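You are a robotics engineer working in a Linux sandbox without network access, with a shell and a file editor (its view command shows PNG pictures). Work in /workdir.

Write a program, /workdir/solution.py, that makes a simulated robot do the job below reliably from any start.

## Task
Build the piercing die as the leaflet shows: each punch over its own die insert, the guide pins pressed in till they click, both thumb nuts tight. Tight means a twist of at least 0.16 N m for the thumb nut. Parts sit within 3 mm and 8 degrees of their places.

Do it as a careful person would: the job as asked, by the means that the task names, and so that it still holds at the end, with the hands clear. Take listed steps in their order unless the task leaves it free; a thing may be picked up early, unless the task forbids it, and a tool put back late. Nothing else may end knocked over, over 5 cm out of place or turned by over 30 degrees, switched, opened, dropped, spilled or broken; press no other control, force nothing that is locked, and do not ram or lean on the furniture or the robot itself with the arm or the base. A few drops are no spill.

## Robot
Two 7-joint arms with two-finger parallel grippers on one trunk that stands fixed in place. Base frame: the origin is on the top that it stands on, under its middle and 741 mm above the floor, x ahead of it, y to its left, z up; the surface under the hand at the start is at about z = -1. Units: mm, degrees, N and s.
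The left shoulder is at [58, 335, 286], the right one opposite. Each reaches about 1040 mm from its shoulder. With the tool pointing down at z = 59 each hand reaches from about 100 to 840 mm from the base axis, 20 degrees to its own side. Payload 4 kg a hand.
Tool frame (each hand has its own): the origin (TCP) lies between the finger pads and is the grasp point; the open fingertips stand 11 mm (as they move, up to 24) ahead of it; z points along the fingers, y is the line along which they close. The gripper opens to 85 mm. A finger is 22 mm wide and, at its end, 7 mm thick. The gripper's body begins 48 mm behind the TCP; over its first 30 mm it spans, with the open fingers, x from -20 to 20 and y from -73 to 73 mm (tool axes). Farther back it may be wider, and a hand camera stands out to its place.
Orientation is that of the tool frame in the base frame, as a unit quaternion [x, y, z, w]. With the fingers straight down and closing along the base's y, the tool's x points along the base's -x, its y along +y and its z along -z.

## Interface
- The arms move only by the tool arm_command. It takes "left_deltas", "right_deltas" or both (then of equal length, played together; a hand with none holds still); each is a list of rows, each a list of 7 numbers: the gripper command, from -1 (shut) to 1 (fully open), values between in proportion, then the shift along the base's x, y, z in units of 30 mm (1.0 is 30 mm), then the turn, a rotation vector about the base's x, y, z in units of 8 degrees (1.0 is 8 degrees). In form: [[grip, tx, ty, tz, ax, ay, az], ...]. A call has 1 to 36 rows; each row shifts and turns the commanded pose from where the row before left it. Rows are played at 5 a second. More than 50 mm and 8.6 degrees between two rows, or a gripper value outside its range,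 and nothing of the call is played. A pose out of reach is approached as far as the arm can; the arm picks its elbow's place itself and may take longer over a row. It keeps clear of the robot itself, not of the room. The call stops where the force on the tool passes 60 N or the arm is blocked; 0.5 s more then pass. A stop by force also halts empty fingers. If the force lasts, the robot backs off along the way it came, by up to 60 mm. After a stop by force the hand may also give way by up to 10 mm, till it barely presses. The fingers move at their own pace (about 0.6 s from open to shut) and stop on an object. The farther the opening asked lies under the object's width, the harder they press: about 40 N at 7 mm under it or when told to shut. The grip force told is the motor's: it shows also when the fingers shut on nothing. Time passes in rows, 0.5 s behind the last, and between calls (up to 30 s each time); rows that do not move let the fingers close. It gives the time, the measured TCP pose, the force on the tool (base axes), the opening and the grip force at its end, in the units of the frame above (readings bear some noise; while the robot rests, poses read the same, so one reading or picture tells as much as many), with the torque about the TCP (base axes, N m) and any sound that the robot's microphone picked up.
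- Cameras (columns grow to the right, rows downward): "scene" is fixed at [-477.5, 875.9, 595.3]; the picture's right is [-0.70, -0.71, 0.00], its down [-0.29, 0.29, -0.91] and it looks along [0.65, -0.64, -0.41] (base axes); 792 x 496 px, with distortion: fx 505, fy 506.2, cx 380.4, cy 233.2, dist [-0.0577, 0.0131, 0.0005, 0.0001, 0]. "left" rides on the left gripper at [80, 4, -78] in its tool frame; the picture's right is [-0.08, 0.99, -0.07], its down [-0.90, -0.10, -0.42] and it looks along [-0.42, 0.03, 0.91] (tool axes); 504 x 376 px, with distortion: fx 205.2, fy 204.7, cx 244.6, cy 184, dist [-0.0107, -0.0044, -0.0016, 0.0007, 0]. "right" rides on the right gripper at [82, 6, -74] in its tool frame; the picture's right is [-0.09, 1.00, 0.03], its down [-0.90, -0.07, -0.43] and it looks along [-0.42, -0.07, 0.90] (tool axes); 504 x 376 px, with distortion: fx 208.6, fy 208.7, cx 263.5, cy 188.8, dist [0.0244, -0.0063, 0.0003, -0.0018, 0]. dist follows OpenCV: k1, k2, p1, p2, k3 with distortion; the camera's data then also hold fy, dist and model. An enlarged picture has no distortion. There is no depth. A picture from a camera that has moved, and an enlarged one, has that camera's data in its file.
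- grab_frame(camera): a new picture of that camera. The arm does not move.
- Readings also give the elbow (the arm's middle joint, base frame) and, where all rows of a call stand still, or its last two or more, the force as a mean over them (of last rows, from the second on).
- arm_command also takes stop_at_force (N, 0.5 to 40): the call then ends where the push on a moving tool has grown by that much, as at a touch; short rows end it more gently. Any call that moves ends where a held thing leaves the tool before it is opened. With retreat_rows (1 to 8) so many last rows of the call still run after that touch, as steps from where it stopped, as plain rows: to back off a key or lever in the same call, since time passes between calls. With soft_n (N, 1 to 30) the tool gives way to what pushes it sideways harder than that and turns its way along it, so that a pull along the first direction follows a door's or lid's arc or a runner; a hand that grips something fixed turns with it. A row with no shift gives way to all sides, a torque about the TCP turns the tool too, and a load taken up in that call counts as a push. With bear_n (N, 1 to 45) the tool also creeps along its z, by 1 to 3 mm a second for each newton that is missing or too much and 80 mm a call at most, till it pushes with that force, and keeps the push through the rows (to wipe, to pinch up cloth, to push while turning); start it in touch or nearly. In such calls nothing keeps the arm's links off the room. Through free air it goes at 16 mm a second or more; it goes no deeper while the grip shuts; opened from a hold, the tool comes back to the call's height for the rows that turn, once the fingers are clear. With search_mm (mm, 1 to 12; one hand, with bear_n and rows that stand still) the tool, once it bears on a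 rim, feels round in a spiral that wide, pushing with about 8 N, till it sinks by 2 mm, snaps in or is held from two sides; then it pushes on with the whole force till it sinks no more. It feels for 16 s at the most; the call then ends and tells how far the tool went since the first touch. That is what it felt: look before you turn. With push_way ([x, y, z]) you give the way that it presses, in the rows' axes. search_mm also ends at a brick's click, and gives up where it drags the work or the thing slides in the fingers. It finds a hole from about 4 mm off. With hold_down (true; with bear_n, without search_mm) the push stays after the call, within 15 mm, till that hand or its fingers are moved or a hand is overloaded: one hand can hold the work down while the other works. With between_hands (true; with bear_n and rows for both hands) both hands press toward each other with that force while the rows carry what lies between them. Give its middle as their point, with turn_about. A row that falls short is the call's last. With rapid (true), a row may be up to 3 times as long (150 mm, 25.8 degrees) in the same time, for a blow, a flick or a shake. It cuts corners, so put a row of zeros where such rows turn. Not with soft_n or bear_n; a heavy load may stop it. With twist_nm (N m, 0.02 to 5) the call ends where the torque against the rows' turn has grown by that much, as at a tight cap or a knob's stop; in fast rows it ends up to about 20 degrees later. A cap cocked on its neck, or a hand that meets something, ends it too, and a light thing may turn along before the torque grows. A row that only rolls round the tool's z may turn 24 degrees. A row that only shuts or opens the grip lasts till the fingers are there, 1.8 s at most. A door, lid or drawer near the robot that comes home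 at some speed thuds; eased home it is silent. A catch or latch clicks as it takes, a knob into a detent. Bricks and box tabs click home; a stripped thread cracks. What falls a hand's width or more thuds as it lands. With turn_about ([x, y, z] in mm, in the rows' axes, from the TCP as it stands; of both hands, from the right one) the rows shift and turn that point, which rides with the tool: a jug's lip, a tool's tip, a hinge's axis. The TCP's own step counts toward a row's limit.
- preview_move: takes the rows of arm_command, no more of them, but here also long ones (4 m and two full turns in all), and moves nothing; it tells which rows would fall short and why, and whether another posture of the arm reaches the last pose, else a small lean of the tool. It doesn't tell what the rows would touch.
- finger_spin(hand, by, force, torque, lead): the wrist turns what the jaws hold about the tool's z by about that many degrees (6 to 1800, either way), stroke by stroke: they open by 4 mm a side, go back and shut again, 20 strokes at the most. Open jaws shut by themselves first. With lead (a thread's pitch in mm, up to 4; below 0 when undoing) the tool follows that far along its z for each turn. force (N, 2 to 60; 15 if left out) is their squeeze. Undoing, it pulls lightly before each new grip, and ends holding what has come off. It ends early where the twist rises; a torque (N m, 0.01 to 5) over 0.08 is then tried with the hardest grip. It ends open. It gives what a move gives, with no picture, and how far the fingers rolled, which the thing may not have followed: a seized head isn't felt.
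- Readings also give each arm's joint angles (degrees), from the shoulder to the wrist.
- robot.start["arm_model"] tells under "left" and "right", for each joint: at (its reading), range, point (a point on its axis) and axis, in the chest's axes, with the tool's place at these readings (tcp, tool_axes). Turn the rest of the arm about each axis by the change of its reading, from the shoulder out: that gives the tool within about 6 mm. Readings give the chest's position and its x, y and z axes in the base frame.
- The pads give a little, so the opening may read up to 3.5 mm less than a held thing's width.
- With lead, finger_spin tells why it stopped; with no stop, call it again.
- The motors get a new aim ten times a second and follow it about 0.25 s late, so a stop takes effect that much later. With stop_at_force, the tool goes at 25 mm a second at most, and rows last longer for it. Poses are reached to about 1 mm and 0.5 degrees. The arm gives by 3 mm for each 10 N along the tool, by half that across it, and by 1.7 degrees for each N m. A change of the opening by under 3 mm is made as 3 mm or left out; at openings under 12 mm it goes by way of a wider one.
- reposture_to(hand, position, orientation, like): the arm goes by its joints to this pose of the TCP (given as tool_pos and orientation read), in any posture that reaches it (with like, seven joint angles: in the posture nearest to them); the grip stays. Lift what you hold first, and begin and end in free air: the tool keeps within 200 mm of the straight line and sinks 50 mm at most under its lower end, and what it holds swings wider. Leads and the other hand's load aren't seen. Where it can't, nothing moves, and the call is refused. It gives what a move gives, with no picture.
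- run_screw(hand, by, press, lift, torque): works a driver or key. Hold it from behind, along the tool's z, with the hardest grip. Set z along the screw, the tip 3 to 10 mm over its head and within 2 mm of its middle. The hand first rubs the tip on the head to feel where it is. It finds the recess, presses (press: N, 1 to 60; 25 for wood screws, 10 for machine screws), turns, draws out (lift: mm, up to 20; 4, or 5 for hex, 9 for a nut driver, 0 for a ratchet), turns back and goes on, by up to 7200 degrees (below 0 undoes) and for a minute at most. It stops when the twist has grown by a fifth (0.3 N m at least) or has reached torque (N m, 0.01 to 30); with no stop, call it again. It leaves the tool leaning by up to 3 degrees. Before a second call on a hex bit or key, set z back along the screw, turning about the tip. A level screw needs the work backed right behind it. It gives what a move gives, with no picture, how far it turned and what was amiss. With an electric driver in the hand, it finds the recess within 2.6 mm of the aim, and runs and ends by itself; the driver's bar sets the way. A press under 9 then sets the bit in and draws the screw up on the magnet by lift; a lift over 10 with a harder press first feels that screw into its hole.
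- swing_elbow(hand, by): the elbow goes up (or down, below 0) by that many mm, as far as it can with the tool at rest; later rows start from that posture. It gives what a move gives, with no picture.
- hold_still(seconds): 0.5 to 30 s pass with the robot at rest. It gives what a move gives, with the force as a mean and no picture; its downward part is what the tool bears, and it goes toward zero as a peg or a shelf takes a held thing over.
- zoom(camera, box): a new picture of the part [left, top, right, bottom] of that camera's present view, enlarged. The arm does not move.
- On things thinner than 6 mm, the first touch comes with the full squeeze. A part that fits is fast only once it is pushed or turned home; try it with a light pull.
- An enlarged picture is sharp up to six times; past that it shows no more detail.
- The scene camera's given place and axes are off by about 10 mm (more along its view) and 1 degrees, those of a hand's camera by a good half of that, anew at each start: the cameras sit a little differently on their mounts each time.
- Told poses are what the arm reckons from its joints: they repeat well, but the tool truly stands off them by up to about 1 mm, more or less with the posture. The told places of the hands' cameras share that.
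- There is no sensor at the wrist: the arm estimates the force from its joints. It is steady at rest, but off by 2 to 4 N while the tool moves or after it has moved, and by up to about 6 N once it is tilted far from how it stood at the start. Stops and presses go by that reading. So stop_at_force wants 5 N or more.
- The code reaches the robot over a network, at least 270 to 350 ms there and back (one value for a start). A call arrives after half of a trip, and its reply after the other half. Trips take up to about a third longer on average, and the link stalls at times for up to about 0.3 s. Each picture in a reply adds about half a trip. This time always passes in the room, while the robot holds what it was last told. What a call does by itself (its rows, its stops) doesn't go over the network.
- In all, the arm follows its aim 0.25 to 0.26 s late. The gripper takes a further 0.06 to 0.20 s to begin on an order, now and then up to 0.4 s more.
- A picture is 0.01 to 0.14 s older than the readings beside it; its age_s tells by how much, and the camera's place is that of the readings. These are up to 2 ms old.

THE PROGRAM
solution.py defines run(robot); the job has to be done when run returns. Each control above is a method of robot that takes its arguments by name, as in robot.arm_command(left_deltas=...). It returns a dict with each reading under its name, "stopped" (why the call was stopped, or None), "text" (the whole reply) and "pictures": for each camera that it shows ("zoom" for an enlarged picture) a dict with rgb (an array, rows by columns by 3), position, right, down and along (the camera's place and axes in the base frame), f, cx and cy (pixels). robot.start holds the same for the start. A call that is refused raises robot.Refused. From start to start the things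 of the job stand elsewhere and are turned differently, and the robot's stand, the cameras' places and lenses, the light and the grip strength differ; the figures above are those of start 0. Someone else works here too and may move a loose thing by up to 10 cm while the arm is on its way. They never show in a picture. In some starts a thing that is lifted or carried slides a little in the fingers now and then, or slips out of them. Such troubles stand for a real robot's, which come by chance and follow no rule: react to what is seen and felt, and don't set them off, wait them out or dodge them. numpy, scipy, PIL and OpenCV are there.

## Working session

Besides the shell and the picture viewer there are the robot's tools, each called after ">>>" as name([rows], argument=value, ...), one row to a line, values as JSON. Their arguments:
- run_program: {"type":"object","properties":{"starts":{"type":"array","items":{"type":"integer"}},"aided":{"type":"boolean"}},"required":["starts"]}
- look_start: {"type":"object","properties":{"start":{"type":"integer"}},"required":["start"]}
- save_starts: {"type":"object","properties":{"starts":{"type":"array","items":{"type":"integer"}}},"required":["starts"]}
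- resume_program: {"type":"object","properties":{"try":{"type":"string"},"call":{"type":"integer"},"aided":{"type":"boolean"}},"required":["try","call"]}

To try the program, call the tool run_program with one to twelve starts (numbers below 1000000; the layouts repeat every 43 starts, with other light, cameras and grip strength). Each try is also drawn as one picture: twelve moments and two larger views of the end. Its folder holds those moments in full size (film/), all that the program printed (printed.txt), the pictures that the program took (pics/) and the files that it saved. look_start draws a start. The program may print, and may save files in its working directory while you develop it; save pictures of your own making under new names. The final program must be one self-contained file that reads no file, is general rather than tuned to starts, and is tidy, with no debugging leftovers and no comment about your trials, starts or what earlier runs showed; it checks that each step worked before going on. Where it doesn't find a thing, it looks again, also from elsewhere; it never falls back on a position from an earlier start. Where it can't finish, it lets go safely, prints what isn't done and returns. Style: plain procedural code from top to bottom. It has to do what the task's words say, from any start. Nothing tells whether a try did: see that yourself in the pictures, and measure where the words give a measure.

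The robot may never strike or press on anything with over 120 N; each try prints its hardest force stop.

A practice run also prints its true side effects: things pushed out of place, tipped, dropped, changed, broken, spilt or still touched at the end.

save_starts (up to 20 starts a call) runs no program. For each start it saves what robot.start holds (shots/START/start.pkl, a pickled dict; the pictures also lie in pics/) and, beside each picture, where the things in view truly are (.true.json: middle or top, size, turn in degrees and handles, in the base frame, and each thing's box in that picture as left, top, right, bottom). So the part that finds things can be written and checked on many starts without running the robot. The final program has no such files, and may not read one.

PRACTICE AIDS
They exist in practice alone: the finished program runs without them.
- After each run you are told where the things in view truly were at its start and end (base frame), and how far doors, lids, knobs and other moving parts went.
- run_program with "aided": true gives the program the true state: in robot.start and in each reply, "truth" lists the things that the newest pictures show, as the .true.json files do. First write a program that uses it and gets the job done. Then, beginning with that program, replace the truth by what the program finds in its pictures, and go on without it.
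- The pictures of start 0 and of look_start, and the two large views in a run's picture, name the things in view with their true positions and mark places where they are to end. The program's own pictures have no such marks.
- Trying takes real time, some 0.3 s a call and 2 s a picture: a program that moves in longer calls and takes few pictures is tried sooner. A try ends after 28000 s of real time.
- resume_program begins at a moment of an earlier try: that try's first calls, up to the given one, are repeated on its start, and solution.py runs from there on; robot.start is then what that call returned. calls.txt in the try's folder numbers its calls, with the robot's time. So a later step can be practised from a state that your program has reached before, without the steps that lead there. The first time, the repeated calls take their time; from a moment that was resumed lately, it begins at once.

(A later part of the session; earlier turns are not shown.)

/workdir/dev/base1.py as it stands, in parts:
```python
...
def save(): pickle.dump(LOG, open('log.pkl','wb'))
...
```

View /tmp/end047_0.png

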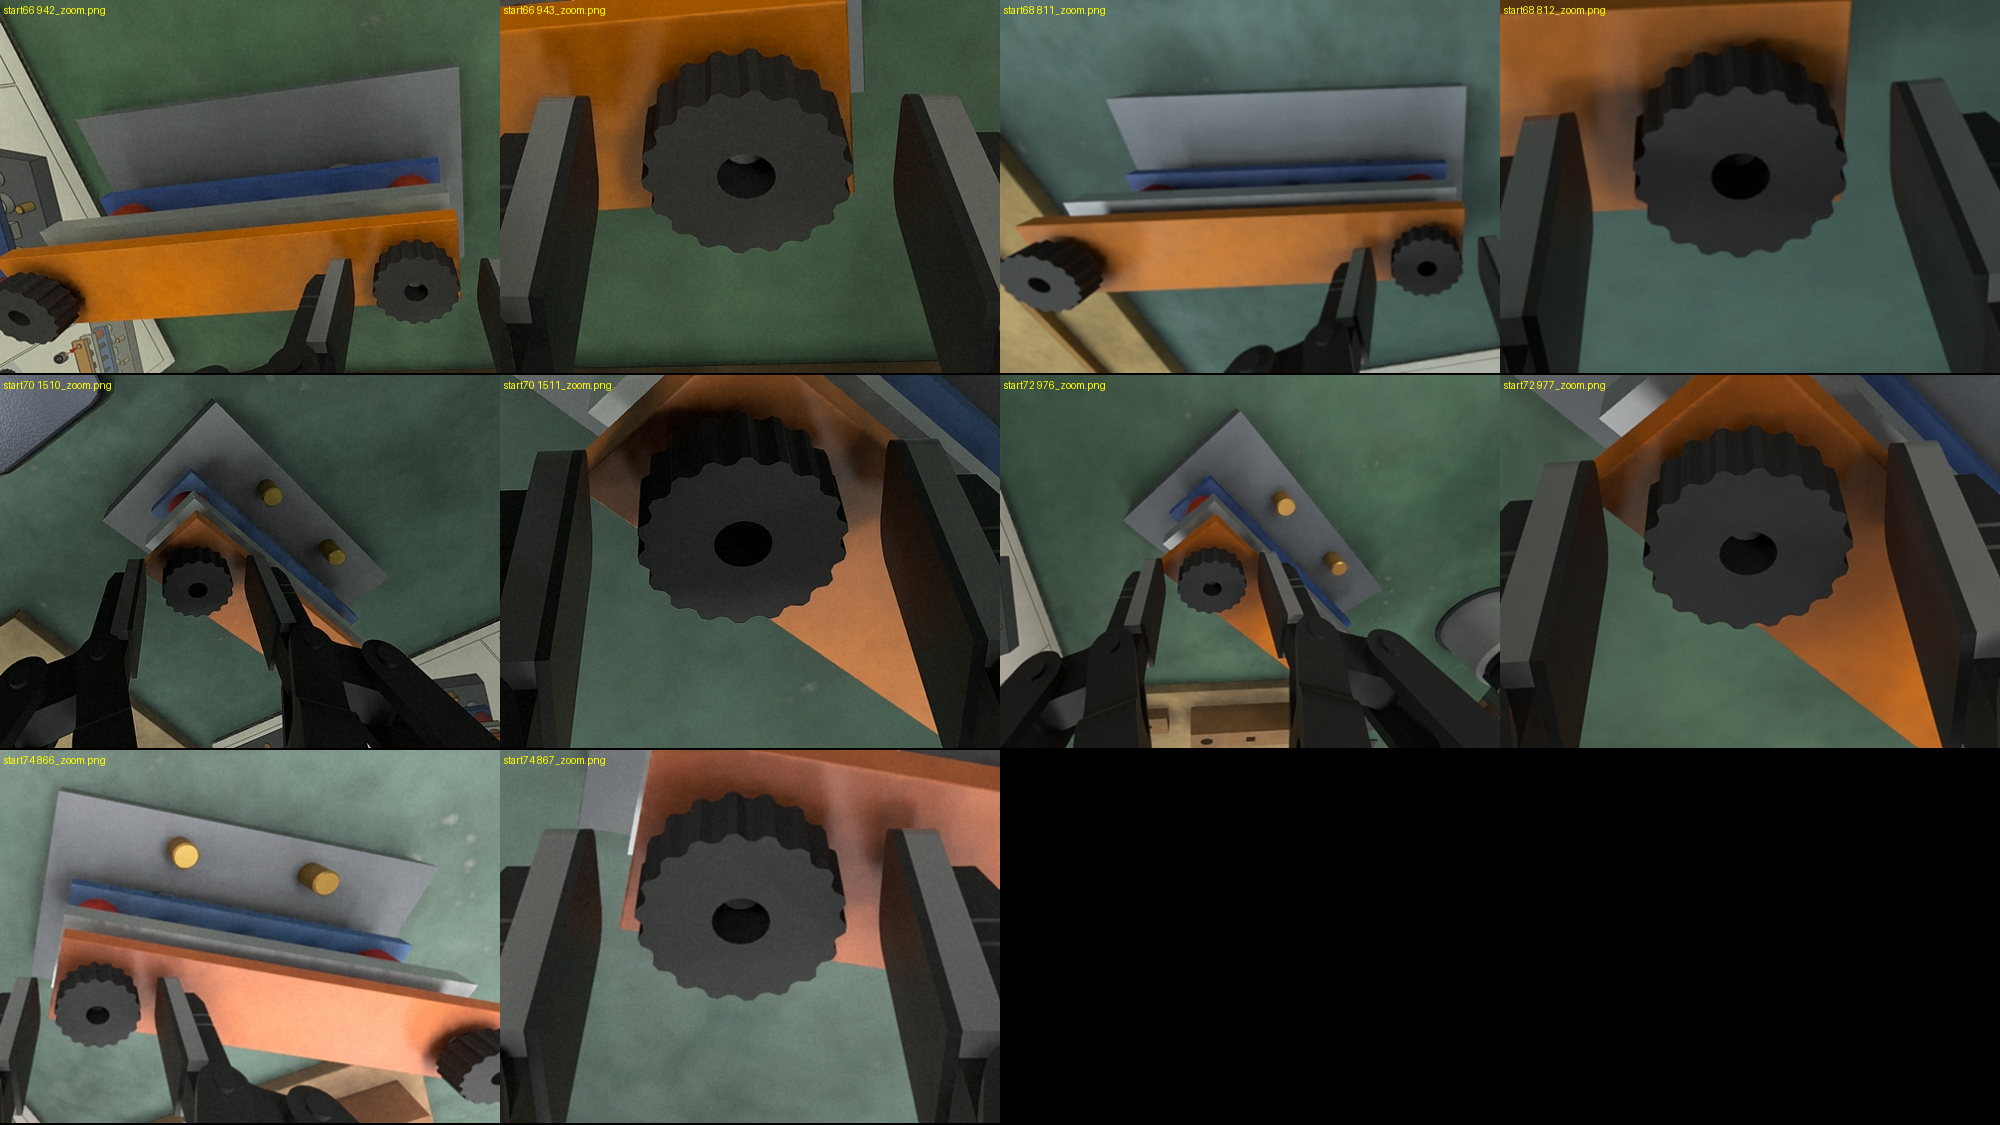

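View /tmp/end047_1.png

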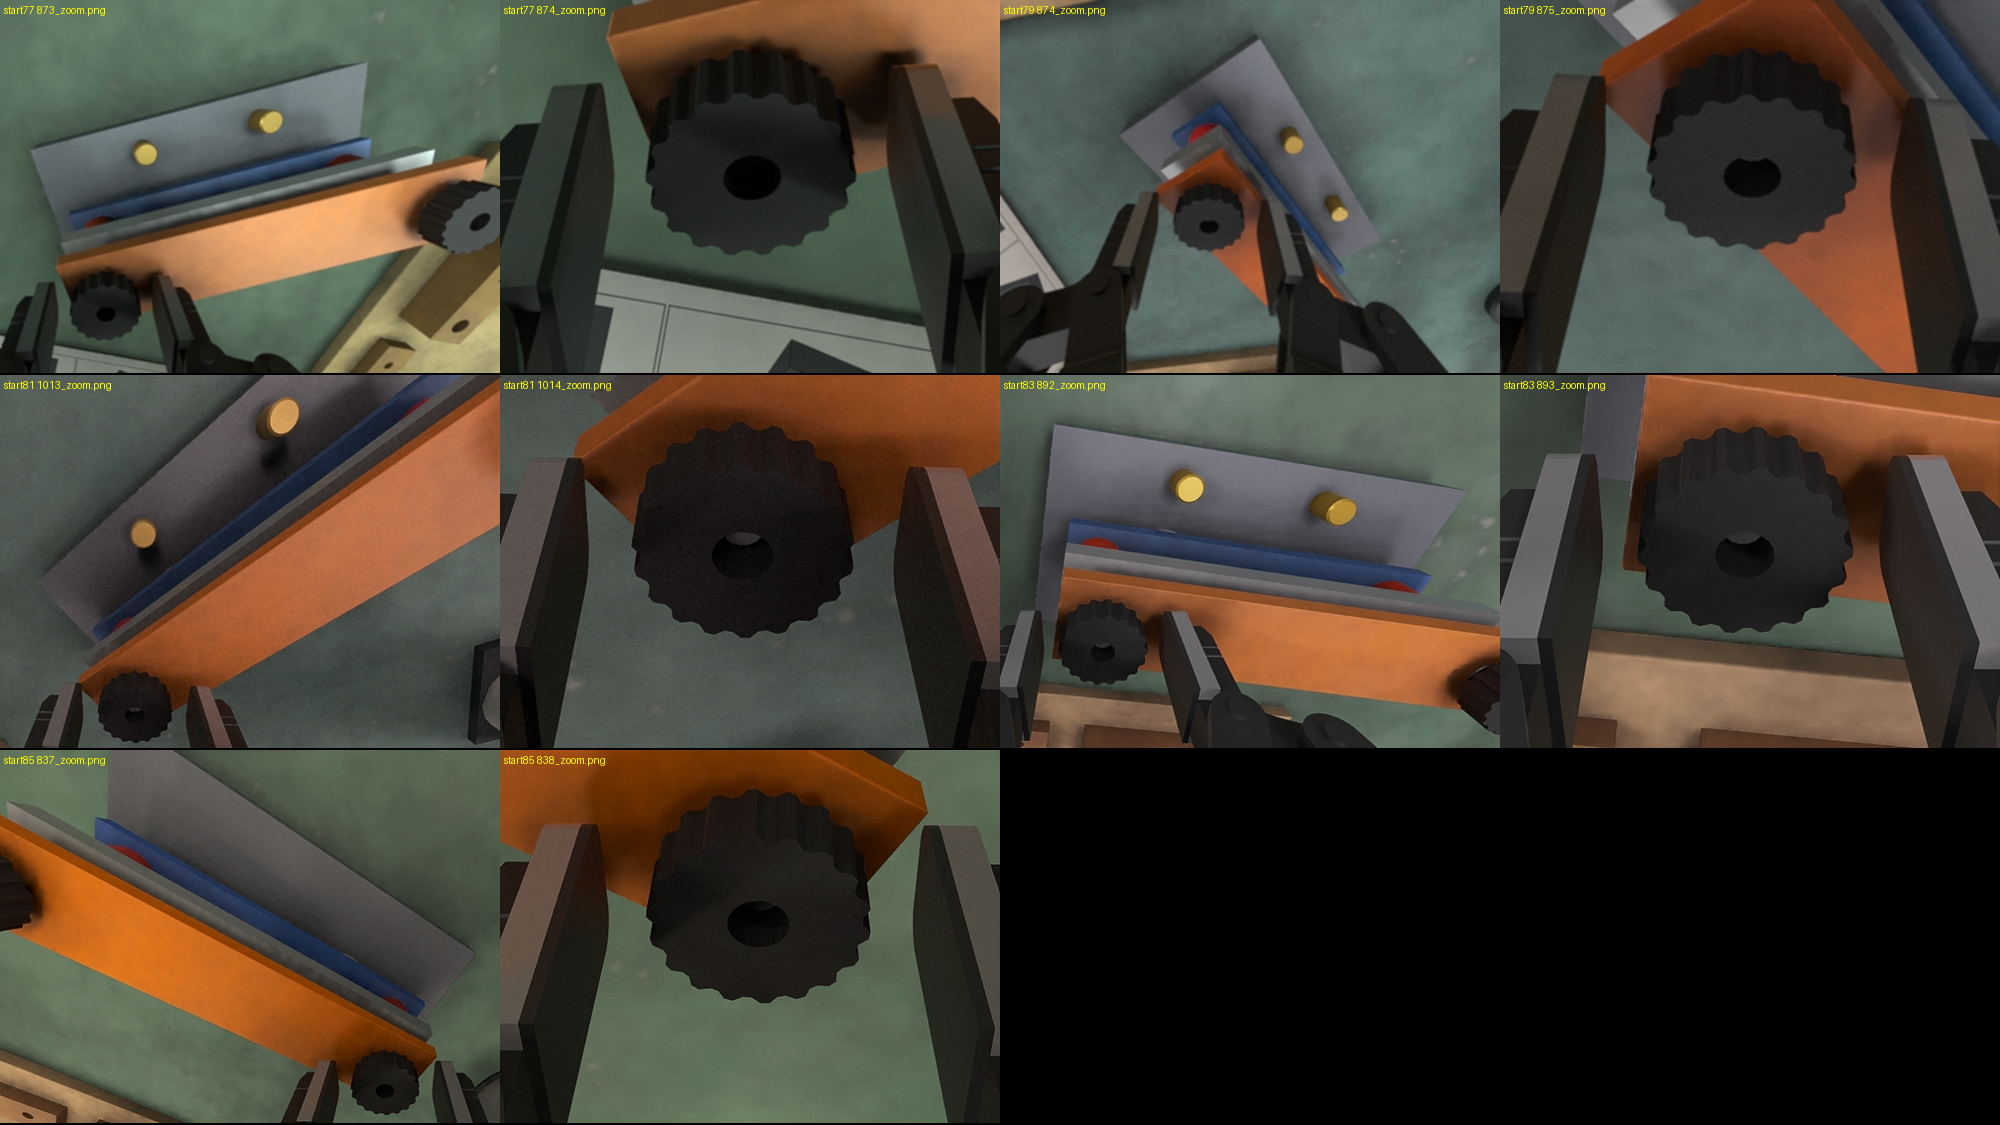

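```bash
cd /workdir && cat dev/slips.py | head -40; sed -n 1516,1660p solution.py; grep -n "^STEPS" -A14 solution.py; grep -n "^SCAN_BOXES" -A3 solution.py
```

```text
import re,glob,sys,numpy as np
out=[]
for f in sorted(glob.glob('/workdir/runs/%s/log.txt'%(sys.argv[1] if len(sys.argv)>1 else '0*'))):
    L=open(f).read().split('\n'); kind=None; tp=0; last=[]
    for i,l in enumerate(L):
        if m:=re.search(r'> pick_up <([a-z ]+) \[(\S+) (\S+)',l): kind=m[1]; src=(float(m[2]),float(m[3]))
        if 'recheck' in l: tp=float(l.split()[1])
        if 'held thing left' in l:
            if '024_start25' in f and int(l.split()[0])>930: continue
            m=re.search(r'\. (\w+) \{.*?\} \[(\S+), (\S+), (\S+)\]',l); p=np.array(m.groups()[1:],float)
            found=None
            for k in range(i,min(len(L),i+900)):
                if m2:=re.search(r'> (fit_part|set_aside) <'+kind+r' \[(\S+) (\S+) (\S+) t(\S+)',L[k]): break
            # last listing before k
            c=[]
            for j in range(k,i,-1):
                if 'find_parts' in L[j]: break
                if m3:=re.match(r'\s+<'+kind+r' \[(\S+) (\S+) (\S+) t(\S+)',L[j]): c.append(np.array(m3.groups(),float))
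            if c: q=c[0]; out.append((p[2],f.split('/')[3],kind,m[1],round(float(l.split()[1])-tp),p[:2].round(),round(np.linalg.norm(q[:2]-p[:2])),q[:2].round(),q[3]))
            else: out.append((p[2],f.split('/')[3],kind,m[1],round(float(l.split()[1])-tp),p[:2].round(),'LOST'))
for o in sorted(out,key=lambda o:o[0]): print(*o)
def survey(hands=HANDS, xs=(210, 430), first=470):
    """Views of the whole table, or of the side of one hand."""
    rows = [y for y in place_of(STATE['shoe'])[1] + np.arange(first, -620, -200) if HANDS[int(y < 0)] in hands]
    return [view for k, y in enumerate(rows) for x in xs[::(-1) ** k] for view in scan(x, y, hands=hands)]


def missing_kinds():
    known = Counter(part['kind'] for part in STATE['loose'] + STATE['built'])
    return list((Counter(kind for kind, _, _ in STEPS) - known).elements())


def find_all_parts(views):
    x, y = min(place_of(view)[0] for view in views), place_of(STATE['shoe'])[1]
    return find_parts(views, missing_kinds(), (min(-40, x - 120), y - 720), (680, y + 660))


def explore():
    """Calibrates both cameras and finds the shoe, the boards, the leaflet and the parts."""
    for hand in HANDS:
        follow(hand, [raised(tool_pose(hand), 330)])
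    for hand in sorted(HANDS, key=lambda hand: -SIDE[hand] * tool_pose(hand)[1, 3]):
        STATE['busy'] = hand
        park()
    find_shoe('left')
    views = []
    for hand in HANDS:
        if not calibrate(hand):
            find_shoe(hand)
            if not calibrate(hand):
                raise RuntimeError(f'the {hand} camera could not be calibrated')
        views += survey([hand])
    y, z = place_of(STATE['shoe'])[1], STATE['table'] + 12
    STATE['fixtures'] = [find_fixture(kind, views, (370, y + offset, z), (150, 180), range(-30, 31, 3))
                         for kind, offset in (('parts board', 350), ('plate board', -350))] + find_leaflet(views)
    map_clutter(views)
    STATE['leads'] = find_all_parts(views)


# ---------------------------------------------------------------- handling one part

def drop_stale(views):
    """Forgets the loose parts in whose place the views show bare ground."""
    parts, STATE['loose'] = STATE['loose'], []
    masks = [foreground(view) for view in views]
    for part in parts:
        points = apply(part['pose'], skin(part['kind']) * (0.8, 0.8, 0.95))
        labels = np.array([labels_at(mask, points[None]) for mask in masks])
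        if (labels == 1).sum() < (labels > 1).sum() + 0.4 * len(points):
            STATE['loose'].append(part)


def relocated(body, views, riders=(), hiding=()):
    """A large flat body where the views show it now, or None; riders are given in its own frame.

    It takes plenty of evidence to believe that the body has been moved far.
    """
    def fitted(guess, reaches):
        others = [moved(guess['pose'], rider) for rider in riders] + list(hiding)
        return fit(guess, views, reaches, others, slack=(5, 5, 1, 0.01, 0.01, 3))
    seen = fitted(body, (3, 2, 1.5, 1, 0.7))
    for x, y in product((-2, 2), repeat=2):
        seen = max(seen, fitted(moved(shift(x, y), body), (2, 1.5, 1, 0.7)), key=lambda other: other['match'])
    if seen['length'] > 300 and seen['match'] < 0.45:
        guesses = [dict(body, pose=body['pose'] @ turn(z=yaw)) for yaw in range(-45, 46, 3)]
        for guess in search(guesses, views[:4], (120, 120), 4)[:2]:
            far = fitted(guess, (5, 3, 2, 1.5, 1, 0.7))
            if far['match'] > seen['match'] and far['match'] * far['length'] > 420:
                seen = far
    return seen if seen['length'] > 120 and seen['match'] > (0.4 if seen['length'] > 300 else 0.6) else None


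def review(views):
    """Brings up to date what is known of the shoe, the boards, the leaflet and the loose parts."""
    locate_shoe(sorted(views, key=lambda view: distance_to(STATE['shoe'], place_of(view))))
    for k, board in enumerate(STATE['fixtures'][:2]):
        above = [view for view in views if distance_to(board, place_of(view) * (1, 1, 0)) < 60]
        seen = above and relocated(board, above, hiding=near(scene(board), place_of(board), 220))
        if seen and seen['match'] > 0.5 and np.abs(step_between(board['pose'], seen['pose'])).max() > 1.5:
            STATE['fixtures'][k] = seen
    seen = fit(STATE['fixtures'][2], views, (6, 4, 3, 2, 1.5, 1), slack=(5, 5, 0.1, 0.01, 0.01, 3))
    if seen['match'] > 0.7 and seen['length'] > 600:
        STATE['fixtures'][2:] = with_foot(seen)
    drop_stale(views)


def seek():
    """Looks for missing parts: closely where there are leads, then over the whole table, each time less choosy."""
    for least, xs, first in ((0.5, (210, 430), 470), (0.45, (0, 160, 330, 500), 590), (0.33, (), 0)):
        for x, y, _ in STATE['leads'][:3]:
            offsets = ((60, 70), (-40, 0), (60, -70)) if missing_kinds() else ()
            if views := [view for dx, dy in offsets for view in scan(x + dx, y + dy, 320)]:
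                review(views)
                find_parts(views, missing_kinds(), (max(x - 180, -120), y - 220), (x + 180, y + 220), least)
        STATE['leads'] = []
        if missing_kinds() and (views := survey(xs=xs, first=first)):
            review(views)
            STATE['leads'] = find_all_parts(views)
    STATE['unfound'] = len(missing_kinds())


def locate_shoe(views, hiding=()):
    """Brings the shoe's place up to date; tells whether the views show it."""
    seen = relocated(STATE['shoe'], views, STATE['built'], hiding)
    STATE['shoe'] = seen or STATE['shoe']
    return bool(seen)


def refound(part, views, others):
    """A loose part as close views show it, at about the place where it was."""
    seen = refine(part, views, others, (2.5, 1.5, 1, 0.6, 0.4))
    if seen['match'] < 0.7:
        for guess in search([part, grounded(levelled(part) or part)], views[:1], (12, 12), 1):
            seen = max(seen, refine(guess, views, others, (1.5, 1, 0.6, 0.4)), key=lambda body: body['match'])
    return seen


def recheck(part, views):
    """Brings a loose part's pose up to date, also as to which end is which; one that is gone leaves a lead."""
    others = near(scene(part), place_of(part), 70)
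    seen = refound(part, views, others)
    if not SHAPES[part['kind']]['flips']:
        other_way = refound(dict(seen, pose=seen['pose'] @ turn(x=180)), views, others)
        seen = max(seen, other_way, key=lambda body: body['length'] * (
            body['match'] - 0.4 + 0.02 * body['pose'][2, 2] + 0.02 * (body is seen)))
    if seen['match'] > 0.4:
        part.update(seen)
        return True
    doubt(part)
    return False


def let_go(hand):
    """Opens a little and draws back."""
    set_grip(hand, min(85, opening(hand) + 8))
    rise(hand, HOVER)
    STATE['held'] = None


def comes_free(hand):
    """Draws the held part up a little, with a light pull at most; tells whether it came."""
    goal = shift(z=14) @ STATE['aim'][hand]
    feel(hand, goal, 12, stride=1.2)
    return is_at(hand, goal)


36:STEPS = [('small insert', (-39, 0, -1), 0), ('square insert', (0, 0, -1), 0), ('large insert', (40, 0, -1), 0),
37-         ('guide pin', (-39, -42, 3), 0), ('guide pin', (39, -42, 3), 0),
38-         ('spacer', (-78, 0, 8), STUD_TOP), ('spacer', (78, 0, 8), STUD_TOP),
39-         ('stripper plate', (0, 0, 20), STUD_TOP),
40-         ('spring', (-78, 0, 36.5), STUD_TOP), ('spring', (78, 0, 36.5), STUD_TOP),
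41-         ('holder plate', (0, 0, 54), STUD_TOP),
42-         ('small punch', (-39, 0, 44.5), 59), ('square punch', (0, 0, 44.5), 59), ('large punch', (40, 0, 44.5), 59),
43-         ('collar', (-78, 0, 65.2), STUD_TOP), ('collar', (78, 0, 65.2), STUD_TOP),
44-         ('backing plate', (0, 0, 75.3), STUD_TOP),
45-         ('thumb nut', (-78, 0, 87), STUD_TOP), ('thumb nut', (78, 0, 87), STUD_TOP)]
46-UP = np.array([0.0, 0.0, 1.0])
47-STATE = {}
48-
49-
50-# ---------------------------------------------------------------- geometry
27:SCAN_BOXES = [[20 + 152 * i, 10 + 115 * j, 180 + 152 * i, 130 + 115 * j] for i in range(3) for j in range(2)]
28:SCAN_BOXES.append([150, 225, 354, 376])
29-HOVER = 42
30-COST_LIMIT = 75
31-STUD_TOP = 89
```

```bash
cd /workdir && python3 - <<'E'
import glob,re
for d in sorted(glob.glob('runs/047_start*')):
    L=[l.split() for l in open(d+'/calls.txt')]
    s=''.join({'zoom':'z','arm_command':'a','reposture_to':'R','finger_spin':'F'}[l[3]] for l in L)
    s=re.sub('z{7,}','[S]',s)
    s=re.sub('a{3,}',lambda m:'a%d'%len(m.group()),s)
    print(d[-2:],s,'\n')
E
```

```text
66 aaRRR[S]R[S]RzRzRzRzRzazazR[S]R[S]R[S]R[S]R[S]R[S]RRzRzRzRzRzazazR[S]R[S]R[S]R[S]R[S]R[S]RRaazaaza4Razzazza9zzaRaza10zzaza11zzaRRaazaaza4Razzazza5zzaza11zzaRaazaaza4Razzazza14zzaza10zzaRaazaaza4Razaza5Raazaaza4Razzazza4zzaRaza8zzaza10zzaRRaazaaza4Razaza5RRaazaaza6zzazza7zzaRaza9zzaRRaazaaza4Razzazza5zzaRaazaaza4Razzazza5zzaRRaazaaza4Razzazza5zzRRaazaaza4RRRzzazza4zzaRaazaaza4Razzazza4zzaRRaazaaza4Razzazza4zzRazaaza4Razzazza4zzRRaazaaza4Razzazza4zzRRazaaza5RR[S]R[S]R[S]Razaaza4Razzazza4zzRRaazaRaazaaza4Razzazza4zzaRaazaaza4Razzazza4zzaRaazaaza4Razzazza4zzRaazaaza4Razaza5Raazaaza4Razzazza3FFFFzzaaRaazaaza4Razaza5Raazaaza4Razzazza3FFFFzzaaR 

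68 aaRRR[S]R[S]RzRzRzRzRzazazR[S]R[S]R[S]R[S]R[S]R[S]RRzRzRzRzRzazazR[S]R[S]R[S]R[S]R[S]R[S]RRaazaaza4Razzazza4zzaRaazaaza4Razzazza14zzaRaza10zzaza11zzaRRaazaaza4Razzazza5zzaRaza10zzaRRaazaaza4Razzazza7zzaRaza10zzaRRRaazaaza4Razzazza7zzaRaza9zzaRRaazaaza4Razzazza5zzaRaazaaza4Razzazza5zzaRRaazaaza4Razzazza4zzaRRaazaaza4Razzazza4zzaRaazaRaazaaza4Razzazza4zzaRaazaaza4Razzazza4zzaRaazaaza4Razzazza4zzaRaazaaza4Razzazza4zzRRRazaaza3Razzazza4zzaRRaazaaza4Razzazza4zzaRRaazaaza4Razzazza15zzaRRaazaaza4Razzazza4zzaRaazaaza4Razzazza3FFFFzzaaRRRaazaaza4Razzazza3FFFFzzaaR 

70 aaRRR[S]R[S]RzRzRzRzRzazazR[S]R[S]R[S]R[S]R[S]R[S]RRzRzRzRzRzazazR[S]R[S]R[S]R[S]R[S]R[S]R[S]aRa[S]aRa[S]aRRa[S]aRa[S]aRa[S]aRa[S]aRa[S]aRa[S]R[S]R[S]R[S]R[S]R[S]R[S]RR[S]R[S]R[S]R[S]R[S]R[S]Ra[S]aRa[S]aRa[S]aRRa[S]aRa[S]aRa[S]aRa[S]aRa[S]aRa[S]R[S]R[S]R[S]R[S]R[S]R[S]R[S]R[S]R[S]R[S]R[S]R[S]R[S]R[S]R[S]R[S]RR[S]R[S]R[S]R[S]R[S]R[S]R[S]aRa[S]R[S]R[S]R[S]R[S]RRaazaaza4Razzazza5zzaRaza11zzaRaazaaza4Razzazza9zzRza10zzaRRaazaRaazaaza4Razzazza9zzaza10zzaRRaazaaza4Razaza5Raazaaza6zzazza7zzaRaza10zzaRaazaaza4RazaRaza4Raazaaza4Razzazza4zzaRaza9zzaRaazaaza4Razzazza5zzaRRaazaaza4Razzazza5zzaRaazaaza4Razzazza5zzaRaazaaza4Razzazza5zzaRRaazaRa[S]aRa[S]R[S]Raazaaza4Razzazza4zzaRRaazaaza4Razzazza4zzRR[S]R[S]RR[S]Razaaza5RR[S]R[S]RR[S]RRaazaaza4zzazza4zzaRaazaaza4Razzazza4zzRaazaaza3Razzazza4zzaRaazaaza4Razzazza4zzRaazaaza4Razzazza4zzaRRaazaaza4Razzazza4zzaRRRaazaaza4Razzazza4zzRRaazaaza4Razaza5RRaazaaza4Razzazza3FFFFzzaaRRaazaaza4Razaza5RRaazaaza4Razzazza3FFFFzzaaR 

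72 aaRRR[S]R[S]RzRzRzRzRzazazR[S]R[S]R[S]R[S]RRzRzRzRzRzazazR[S]R[S]R[S]R[S]R[S]R[S]R[S]R[S]Raazaaza4Razzazza6zzaza11zzaRaazaaza4Razzazza10zzaza10zzaRaazaaza4Razzazza5zzaza11zzaRRaazaaza4Razaza5RRaazaaza4Razzazza7zzaRaza10zzaRRaazaaza4Razaza4Raazaaza6zzazza7zzaRaza10zzaRaazaaza4Razzazza5zzaRaazaaza4Razzazza5zzaRRaazaaza4Razzazza5zzRaazaaza4Razzazza4zzaRRaazaaza4Razaza4Raazaaza4Razzazza4zzaRaazaaza4zzazza5zzaRRaazaaza4Razzazza4zzaRRaazaaza3Razzazza4zzRRazRazaaza4Razzazza12zzRRaazaRRazaaza3Razzazza4zzaRaazaaza4Razzazza4zzaRaazaaza4RaaR[S]R[S]R[S]RRRaazaaza4Razzazza4zzaRRaazaaza4Razzazza4zzaRaazaaza4Razaza4RRaazaRRaazaaza4Razzazza3FFFFzzaaRaazaaza4Razaza4RRaazaaza4Razzazza3FFFFzzaaR 

74 aaRRR[S]R[S]RzRzRzRzRzazazR[S]R[S]R[S]R[S]R[S]R[S]RRzRzRzRzRzazazR[S]R[S]R[S]R[S]R[S]R[S]RRaazaRaazaaza4Razzazza10zzaRaza11zzaRaazaaza4Razzazza13zzaza10zzaza10zzaRRaazaaza4Razzazza4zzaRRaazaaza4Razaza4Raazaaza4Razzazza4zzaRaza9zzaRaazaaza4Razaza5Raazaaza4Razzazza7zzaRaza10zzaRaazaRaazaaza4Razzazza5zzaRaazaaza4Razzazza5zzaRaazaaza4Razzazza5zzaRaazaRaazaaza4Razzazza4zzaRaazaaza4Razzazza4zzaRaazaaza4Razzazza4zzRRaazaaza4Razzazza4zzaRaazaaza4Razzazza4zzRazaaza4Razzazza4zzaRaazaaza4Razzazza4zzaRaazaaza4Razzazza4zzaRaazaaza4Razzazza4zzRaazaaza4Razzazza3FFFFzza3RaazaRaazaaza4Razaza5RRaazaaza4Razzazza3FFFFzzaaR 

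77 aaRRR[S]R[S]RzRzRzRzRzazazR[S]R[S]R[S]R[S]R[S]R[S]RRzRzRzRzRzazazR[S]R[S]R[S]R[S]R[S]R[S]RRaazaaza4Razzazza9zzaRaza11zzaza11zzaRaazaaza4Razzazza5zzaRaza11zzaRaazaaza4Razzazza5zzaza10zzaza10zzaRaazaaza4Razzazza7zzaRaza11zzaRaazaaza4Razaza5Raazaaza4Razzazza4zzaRaza9zzaRaazaaza4Razzazza5zzaRaazaaza4Razzazza5zzaRRaazaaza4Razzazza5zzaRRaazaaza4Razzazza5zzaRRRaazaaza4Razzazza4zzaRRaazaaza4Razzazza4zzRazRazaaza3Razzazza4zzaRaazaaza3Razzazza4zzRazaaza4Razzazza4zzRRRaazaaza6Ra[S]R[S]R[S]Raazaaza4Razzazza4zzaRaazaaza4Razzazza4zzaRRaazaaza4Razzazza5zzRaazaaza4Razzazza3FFFFzzaaRaazaaza4Razzazza4FFFFzzaaR 

79 aaRRR[S]R[S]RzRzRzRzRzazazR[S]R[S]R[S]R[S]RRzRzRzRzRzazazR[S]R[S]R[S]R[S]R[S]R[S]R[S]R[S]RRaazaaza4Razzazza6zzaRRaazaaza4Razzazza10zzaza11zzaRRaazaaza4Razzazza4zzaRaazaaza4Razaza4Raazaaza4Razaza5RRaazaaza6zzazza7zzaRRaza10zzaRRRaazaaza4RRRazzazzazza12zzaRaza11zzaRRaazaaza4Razzazza5zzaRRaazaaza4Razzazza5zzaRRaazaaza4Razzazza6zzaRRaazaaza4Razzazza4zzaRaazaRaazaaza4Razzazza4zzaRRaazaaza4Razzazza4zzRRaazaaza4Razzazza4zzRRazaaza4Razzazza4zzRazRazaaza4Razzazza4zzaRaazaaza4Razzazza4zzaRaazaRRaazaaza4Razzazza4zzaRRaazaaza4Razzazza4zzaRaazaaza4Razaza5RRaazaaza4Razzazza3FFFFzzaaRRaazaaza4Razaza5RRaazaaza4Razzazza4FFFFzza3R 

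81 aaRRR[S]R[S]RzRzRzRzRzazazR[S]R[S]R[S]R[S]RRzRzRzRzRzazazR[S]R[S]R[S]R[S]R[S]R[S]R[S]R[S]RRaazaRaazaaza4Razzazza5zzaRaza10zzaRaazaaza5R[S]R[S]R[S]Raazaaza4Razzazza11zzaRaza10zzaza11zzaRaazaaza4Razzazza13zzaza10zzaRRaazaaza4Razaza5RaazaRaazaaza4Razzazza7zzaRza10zzaRaazaaza4Razaza4RaazaRaazaaza4Razzazza4zzaRaza8zzaRaazaaza4RazzaRazza5zzaRRaazaaza4Razzazza5zzaRRaazaaza4Razzazza5zzaRRaazaaza4Razzazza4zzaRaazaaza4Razzazza4zzaRRaazaaza4Razzazza4zzRRaazaRRazaaza4Razzazza4zzaRaazaaza3Razzazza4zzRazaaza4Razzazza4zzaRaazaaza4Razzazza4zzaRaazaaza4Razzazza4zzaRaazaaza4Razzazza4zzaRaazaaza4Razaza5RRaazaaza4Razzazza3FFFFzzaaRRaazaR[S]R[S]R[S]Raazaaza4RaaR[S]R[S]R[S]RRaazaaza4Razaza4RRaazaaza4Razzazza3FFFFzzaaR 

83 aaRRR[S]R[S]RzRzRzRzRzazazR[S]R[S]R[S]R[S]R[S]R[S]RRzRzRzRzRzazazR[S]R[S]R[S]R[S]R[S]R[S]RRaazaRaazaaza4Razzazza10zzaRaza10zzaRRaazaRaazaRaazaaza4Razzazza9zzaRza11zzaRRaazaaza4Razzazza5zzaza10zzaRRaazaaza4RRRazzazza7zzaRaza10zzaRRaazaaza4Razaza5Raazaaza4Razzazza7zzaRaza9zzaRaazaaza4Razzazza5zzaRaazaaza4Razzazza5zzaRRaazaaza4Razzazza5zzaRRaazaaza4Razzazza5zzaRaazaaza4Razzazza4zzaRRaazaaza4Razzazza4zzRRaazaaza3Razzazza4zzRRaazaaza3Razzazza4zzRazaaza4Razzazza4zzRaazaaza4Razzazza4zzaRaazaaza4Razzazza4zzaRRRaazaaza4Razzazza4zzRRaazaaza5R[S]R[S]R[S]RRaazaaza4Razzazza3FFFFzzaaRRaazaRaazaaza4Razaza5RRaazaaza4Razzazza3FFFFzzaaR 

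85 aaRRR[S]R[S]RzRzRzRzRzazazR[S]R[S]R[S]R[S]R[S]R[S]RRzRzRzRzRzazazR[S]R[S]R[S]R[S]R[S]R[S]RRaazaaza4Razzazza4zzaRaazaaza4Razzazza7zzaRza10zzaRRaazaaza4Razzazza4zzaRRaazaaza4Razaza5Raazaaza4Razzazza4zzaRaza8zzaRaazaRaazaaza4Razaza4Raazaaza4Razzazza7zzaRaza10zzaRaazaaza4Razzazza6zzaRaazaaza4Rzzazza5zzaRRaazaaza4Razzazza5zzaRRaazaaza4Razzazza4zzaRaazaaza4Razzazza4zzaRaazaaza4Razzazza4zzaRaazaaza4Razzazza4zzRRazaaza3Razzazza4zzaza8zzRaazaaza3Razzazza4zzaRaazaaza4Razzazza4zzaRaazaaza4Razzazza4zzaRaazaaza4Razzazza4zzRaazaaza4Razaza4Raazaaza4Razzazza3FFFFzzaaRaazaaza4Razaza5Raazaaza4Razzazza3FFFFzzaaR 
```

```bash
cd /workdir && python3 - <<'E'
import glob,re,os,json
from PIL import Image,ImageDraw
rows=[]
for d in sorted(glob.glob('runs/047_start*')):
    L=[l.split() for l in open(d+'/calls.txt')]
    s=''.join({'zoom':'z','arm_command':'a','reposture_to':'R','finger_spin':'F'}[l[3]] for l in L)
    ps=sorted(glob.glob(d+'/pics/*_zoom.png'),key=lambda p:int(os.path.basename(p).split('_')[0]))
    zi=[i for i,c in enumerate(s) if c=='z']
    assert len(zi)==len(ps),(len(zi),len(ps))
    first=s.index('Razzazza')
    for m in re.finditer(r'z{7}(?:[aR]+z{7})*',s):
        if m.start()<first: continue
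        a=zi.index(m.start()); b=zi.index(m.end()-1)
        pre=s[max(0,m.start()-22):m.start()]
        print(d[-2:],'call',m.start()+1,'t',L[m.start()][1],pre,[ (os.path.basename(p),json.load(open(p[:-3]+'json'))['position']) for p in (ps[a-1],ps[b+2])])
        rows.append((d[-2:],m.start()+1,ps[a-1],ps[b+1]))
W,H=400,300
m=Image.new('RGB',(W*4,H*((len(rows)+1)//2)))
for k,(st,c,p,q) in enumerate(rows):
    for j,f in enumerate((p,q)):
        im=Image.open(f).convert('RGB'); im.thumbnail((W,H))
        ImageDraw.Draw(im).text((4,4),f'{st} call {c} '+('before','after')[j],fill=(255,255,0))
        m.paste(im,(((k%2)*2+j)*W,(k//2)*H))
m.save('/tmp/searches047.png')
E
```

```text
66 call 657 t 1347.1 zzaaaazzRRazaazaaaaaRR [('704_zoom.png', [348.4, 119.9, 140.2]), ('741_zoom.png', [384.6, 129.0, 127.6])]
70 call 1028 t 1704.4 azzazzaaaaazzaRRaazaRa [('1085_zoom.png', [335.6, 465.2, 112.7]), ('1121_zoom.png', [325.9, 494.4, 67.9])]
70 call 1105 t 1834.9 aazaaaaRazzazzaaaazzRR [('1164_zoom.png', [348.5, 46.4, 155.7]), ('1197_zoom.png', [323.0, 36.1, 164.3])]
70 call 1142 t 1905.7 RRzzzzzzzRazaazaaaaaRR [('1197_zoom.png', [323.0, 36.1, 164.3]), ('1237_zoom.png', [313.9, 38.3, 162.5])]
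72 call 734 t 1453.9 aaaazzaRaazaazaaaaRaaR [('782_zoom.png', [267.7, -595.9, 85.9]), ('822_zoom.png', [424.7, -189.4, 103.1])]
77 call 659 t 1290.4 aaazzRRRaazaazaaaaaaRa [('703_zoom.png', [163.4, -94.5, 28.5]), ('742_zoom.png', [229.3, -175.7, 27.3])]
81 call 207 t 377.2 aaaaaazzaRaazaazaaaaaR [('229_zoom.png', [193.5, 93.8, 78.5]), ('267_zoom.png', [308.2, 199.3, 78.3])]
81 call 844 t 1853.1 zazzaaaFFFFzzaaRRaazaR [('899_zoom.png', [306.1, -576.7, 122.5]), ('931_zoom.png', [210.6, -640.3, 81.4])]
81 call 882 t 1927.0 zzzzzzzRaazaazaaaaRaaR [('931_zoom.png', [210.6, -640.3, 81.4]), ('971_zoom.png', [372.5, -259.9, 29.1])]
83 call 726 t 1383.9 zzaaaazzRRaazaazaaaaaR [('773_zoom.png', [230.7, -170.2, 31.5]), ('811_zoom.png', [206.2, -110.4, 92.4])]
```

View /tmp/searches047.png

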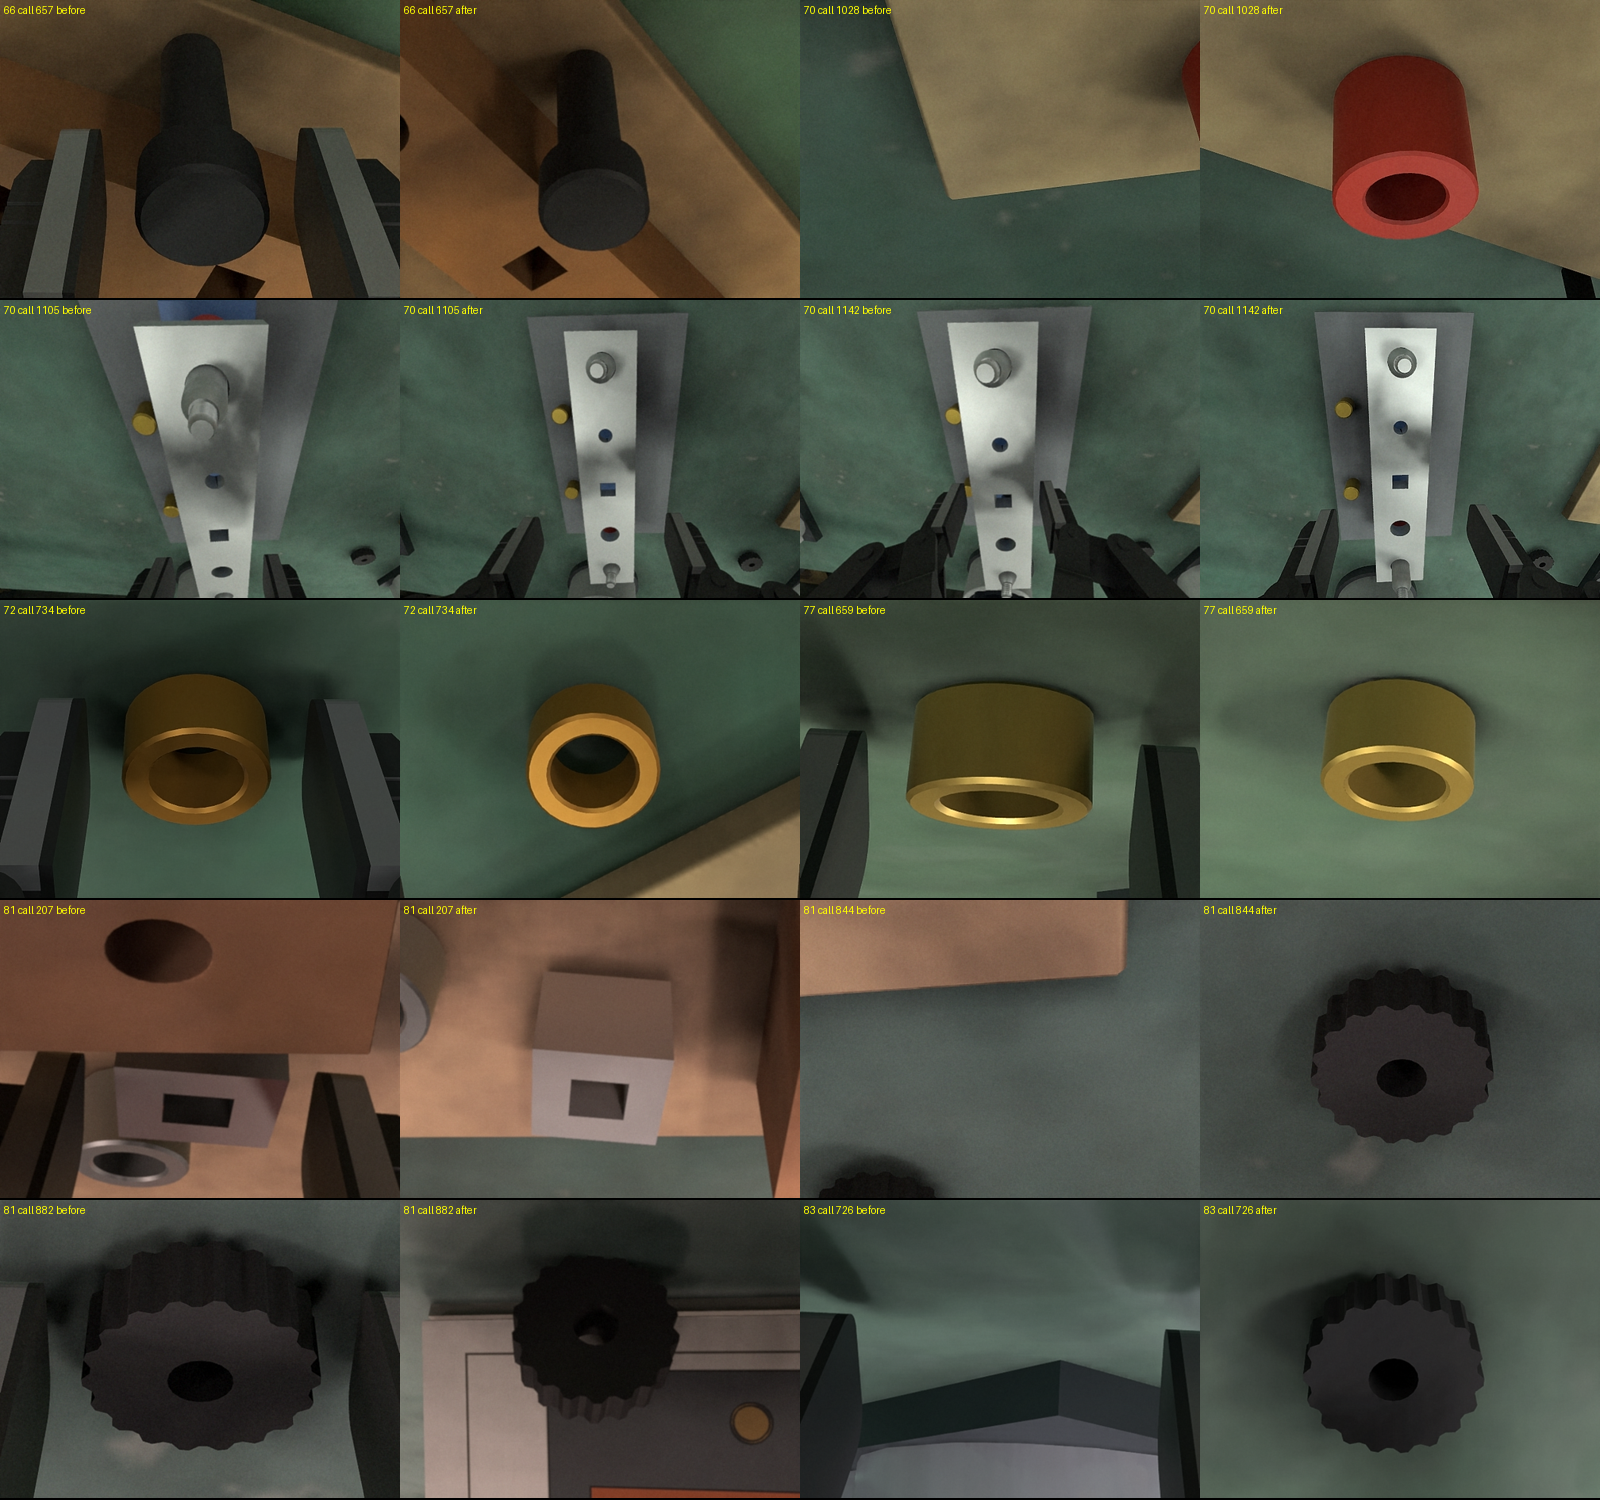

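```bash
cd /workdir && grep -n "^def make_view" -A28 solution.py; grep -n "^def camera_pose" -A8 solution.py; grep -n "^def fit(" -A12 solution.py; sed -n 1490,1515p solution.py; cat dev/rp.py | head -50
```

```text
470:def make_view(hand, picture, width, fingers=False):
471-    """An enlarged picture with its corrected camera; the fingers count as not valid, unless they are wanted."""
472-    camera = STATE['cameras'][hand]
473-    tool = camera_pose(picture) @ np.linalg.inv(camera['told'])
474-    view = dict(hand=hand, tool=tool, width=width, pose=tool @ camera['mount'], f=picture['f'] * camera['scale'],
475-                centre=np.array([picture['cx'], picture['cy']]) - 0.5)
476-    valid = np.full(picture['rgb'].shape[:2], 255, np.uint8)
477-    for low, high in () if fingers else finger_boxes(width):
478-        grow = 0.5 * np.sign(high - low)
479-        paint(valid, view, apply(tool, box_points(low - grow, high + grow, 1000)), 0)
480-    return dict(view, image=np.dstack([cv2.GaussianBlur(picture['rgb'], (0, 0), 0.7), valid]))
481-
482-
483-def stitch(tiles):
484-    """Joins pictures taken from one place into one that looks straight down."""
485-    eye = tiles[0]['pose'][:3, 3]
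486-    view = dict(tiles[0], pose=shift(*eye) @ turn(x=180), f=520)
487-    warps = [np.diag([view['f'], view['f'], 1]) @ view['pose'][:3, :3].T @ tile['pose'][:3, :3]
488-             @ np.c_[np.eye(3, 2), np.r_[-tile['centre'], tile['f']]] for tile in tiles]
489-    frame = np.array([[(0, 0), (504, 0), (0, 376), (504, 376)]], float)
490-    corners = np.clip(np.hstack([cv2.perspectiveTransform(frame, warp) for warp in warps])[0], -480, 480)
491-    view['centre'] = -corners.min(0)
492-    size = tuple(np.ptp(corners, axis=0).astype(int).tolist())
493-    total, weights = 0, 1e-3
494-    for tile, warp in zip(tiles, warps):
495-        warp = np.c_[np.eye(3, 2), np.r_[view['centre'], 1]] @ warp
496-        inside = cv2.distanceTransform(np.pad(tile['image'][2:-2, 2:-2, 3], 2), cv2.DIST_L2, 3)
497-        weight = cv2.warpPerspective(inside, warp, size)[..., None]
498-        total = total + weight * cv2.warpPerspective(tile['image'], warp, size)
437:def camera_pose(picture):
438-    u, _, v = np.linalg.svd(np.c_[picture['right'], picture['down'], picture['along']])
439-    pose = shift(*picture['position'])
440-    pose[:3, :3] = u @ v
441-    return pose
442-
443-
444-def project(view, points):
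445-    seen = local(view['pose'], points)
578:def fit(body, views, reaches, others=(), slack=(30, 30, 30, 60, 60, 60)):
579-    """The body settled on the edges in the views; one with flutes is tried in several turns, where they show."""
580-    flutes = SHAPES[body['kind']]['flutes']
581-    if not flutes or all(is_distant(body, place_of(view)) for view in views):
582-        return settle(body, views, reaches, others, slack)
583-    best, twist = max(((settle(dict(body, pose=body['pose'] @ twist), views, reaches, others, slack), twist)
584-                       for twist in turn(z=360 / flutes * fractions(6, 1))), key=lambda tried: tried[0]['match'])
585-    return dict(best, pose=best['pose'] @ twist.T)
586-
587-
588-def edge_maps(view, centre, half, pitch):
589-    """How well each of eight edge directions is borne out, as seen on the level plane through centre."""
590-    ticks = np.arange(-half, half + 1) * pitch
def calibrate(hand):
    """Finds how the hand's camera really sits, from views of the shoe and of the finger pads."""
    shoe, views, fits = STATE['shoe'], [], []
    for tool in calibration_poses(hand):
        travel(hand, tool)
        views.append(look_at(hand, shoe, 35))
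        for half_turn in (0, 180):
            guesses = [dict(shoe, pose=shoe['pose'] @ turn(z=half_turn + yaw)) for yaw in (-3, 0, 3)]
            guess = search(guesses, views[-1:], (44, 44), 4, np.arange(-32, 33, 8))[0]
            fits.append(fit(guess, views[-1:], (6, 4, 3, 2, 1.5, 1), slack=(20, 20, 20, 2, 2, 5)))
    shoes = max(fits[::2], fits[1::2], key=lambda shoes: sum(body['match'] for body in shoes))
    good = [k for k, body in enumerate(shoes) if body['match'] > 0.75 * max(other['match'] for other in shoes)]
    views, shoes = [views[k] for k in good], [shoes[k] for k in good]
    adjust_camera(hand, views, shoes, [], (1.5, 1, 1))
    pad_views = []
    for width in (85, 24):
        set_grip(hand, width)
        pad_views.append(look(hand, apply(tool_pose(hand), pad_edges(width)[0]), 8, fingers=True))
    pose, match = adjust_camera(hand, views, shoes, pad_views, (2, 1.5, 1, 0.7, 0.5))
    top = apply(pose, [[(x, y, 0) for x in range(-100, 101, 20) for y in (-50, -28, 28, 50)]])
    pixels = np.vstack([sample(view, top)[0] for view in views])
    STATE['cameras'][hand]['grey'] = np.median(brightness(pixels[pixels[:, 3] == 255]), 0)
    STATE.update(shoe=dict(shoe, pose=shift(*pose[:3, 3]) @ turn(z=heading_of(pose))), table=pose[2, 3] - 22)
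    return len(views) > 2 and match > 0.3


exec(open('/workdir/dev/lib.py').read())
def rec(run):
    out=[None]; f=open(f'/workdir/runs/{run}/rec.pkl','rb')
    try:
        while 1: out.append(pickle.load(f))
    except Exception: return out
def snap(run,k=0):
    n,S=pickle.load(open(f'/workdir/runs/{run}/snap{k:02d}.pkl','rb')); STATE.update(S); return n
def dec(r): return dict(r,pictures={c:dict(p,rgb=cv2.imdecode(p['rgb'],1)) for c,p in r['pictures'].items()})
def upto(R,n):
    for c,r in R[1:n+1]:
        if r: STATE['readings'].update(r)
def view(R,n,fingers=False):
    upto(R,n); p=dec(R[n][1])['pictures']['zoom']; h=min(HANDS,key=lambda h:np.linalg.norm(tool_pose(h)[:3,3]-p['position']))
    return make_view(h,p,opening(h),fingers)
class Replay:
    class Refused(Exception): pass
    def __init__(s,R,n,end=10**9): s.R=R; s.n=n; s.end=end
    def __getattr__(s,name):
        def f(**a):
            s.n+=1
            if s.n>=len(s.R) or s.n>s.end or s.R[s.n][0]!=name: raise StopIteration((s.n,name))
            if s.R[s.n][1] is None: raise s.Refused()
            return dec(s.R[s.n][1])
        return f
def scans(R,a=30,b=146):
    ns=[n for n in range(a,b) if R[n][0]=='zoom' and R[n-1][0]!='zoom' and all(n+i<len(R) and R[n+i][0]=='zoom' for i in range(7))]
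    return [dict(stitch([view(R,n+i) for i in range(7)]),n=n) for n in ns]
def fresh():
    STATE.setdefault('doubted',[]); STATE['failed']={h:[] for h in HANDS}
    if STATE['clutter'].ndim==2: STATE['clutter']=np.full(MAP_CELLS,np.inf)
def clutter_pic():
    im=np.zeros((*MAP_CELLS[:2],3),np.uint8); im[:]=40
    for k in range(6): im[STATE['clutter'][...,k]==0]=[(0,0,200),(0,140,200),(0,170,0),(200,200,0),(230,120,0),(230,0,0)][k]
    for b in scene():
        for p in ((apply(b['pose'],skin(b['kind']))[:,:2]-MAP_CORNER[:2])/5).astype(int):
            if 0<=p[0]<220 and 0<=p[1]<420: im[p[0],p[1]]=255
    return np.ascontiguousarray(im[::-1,::-1])
```

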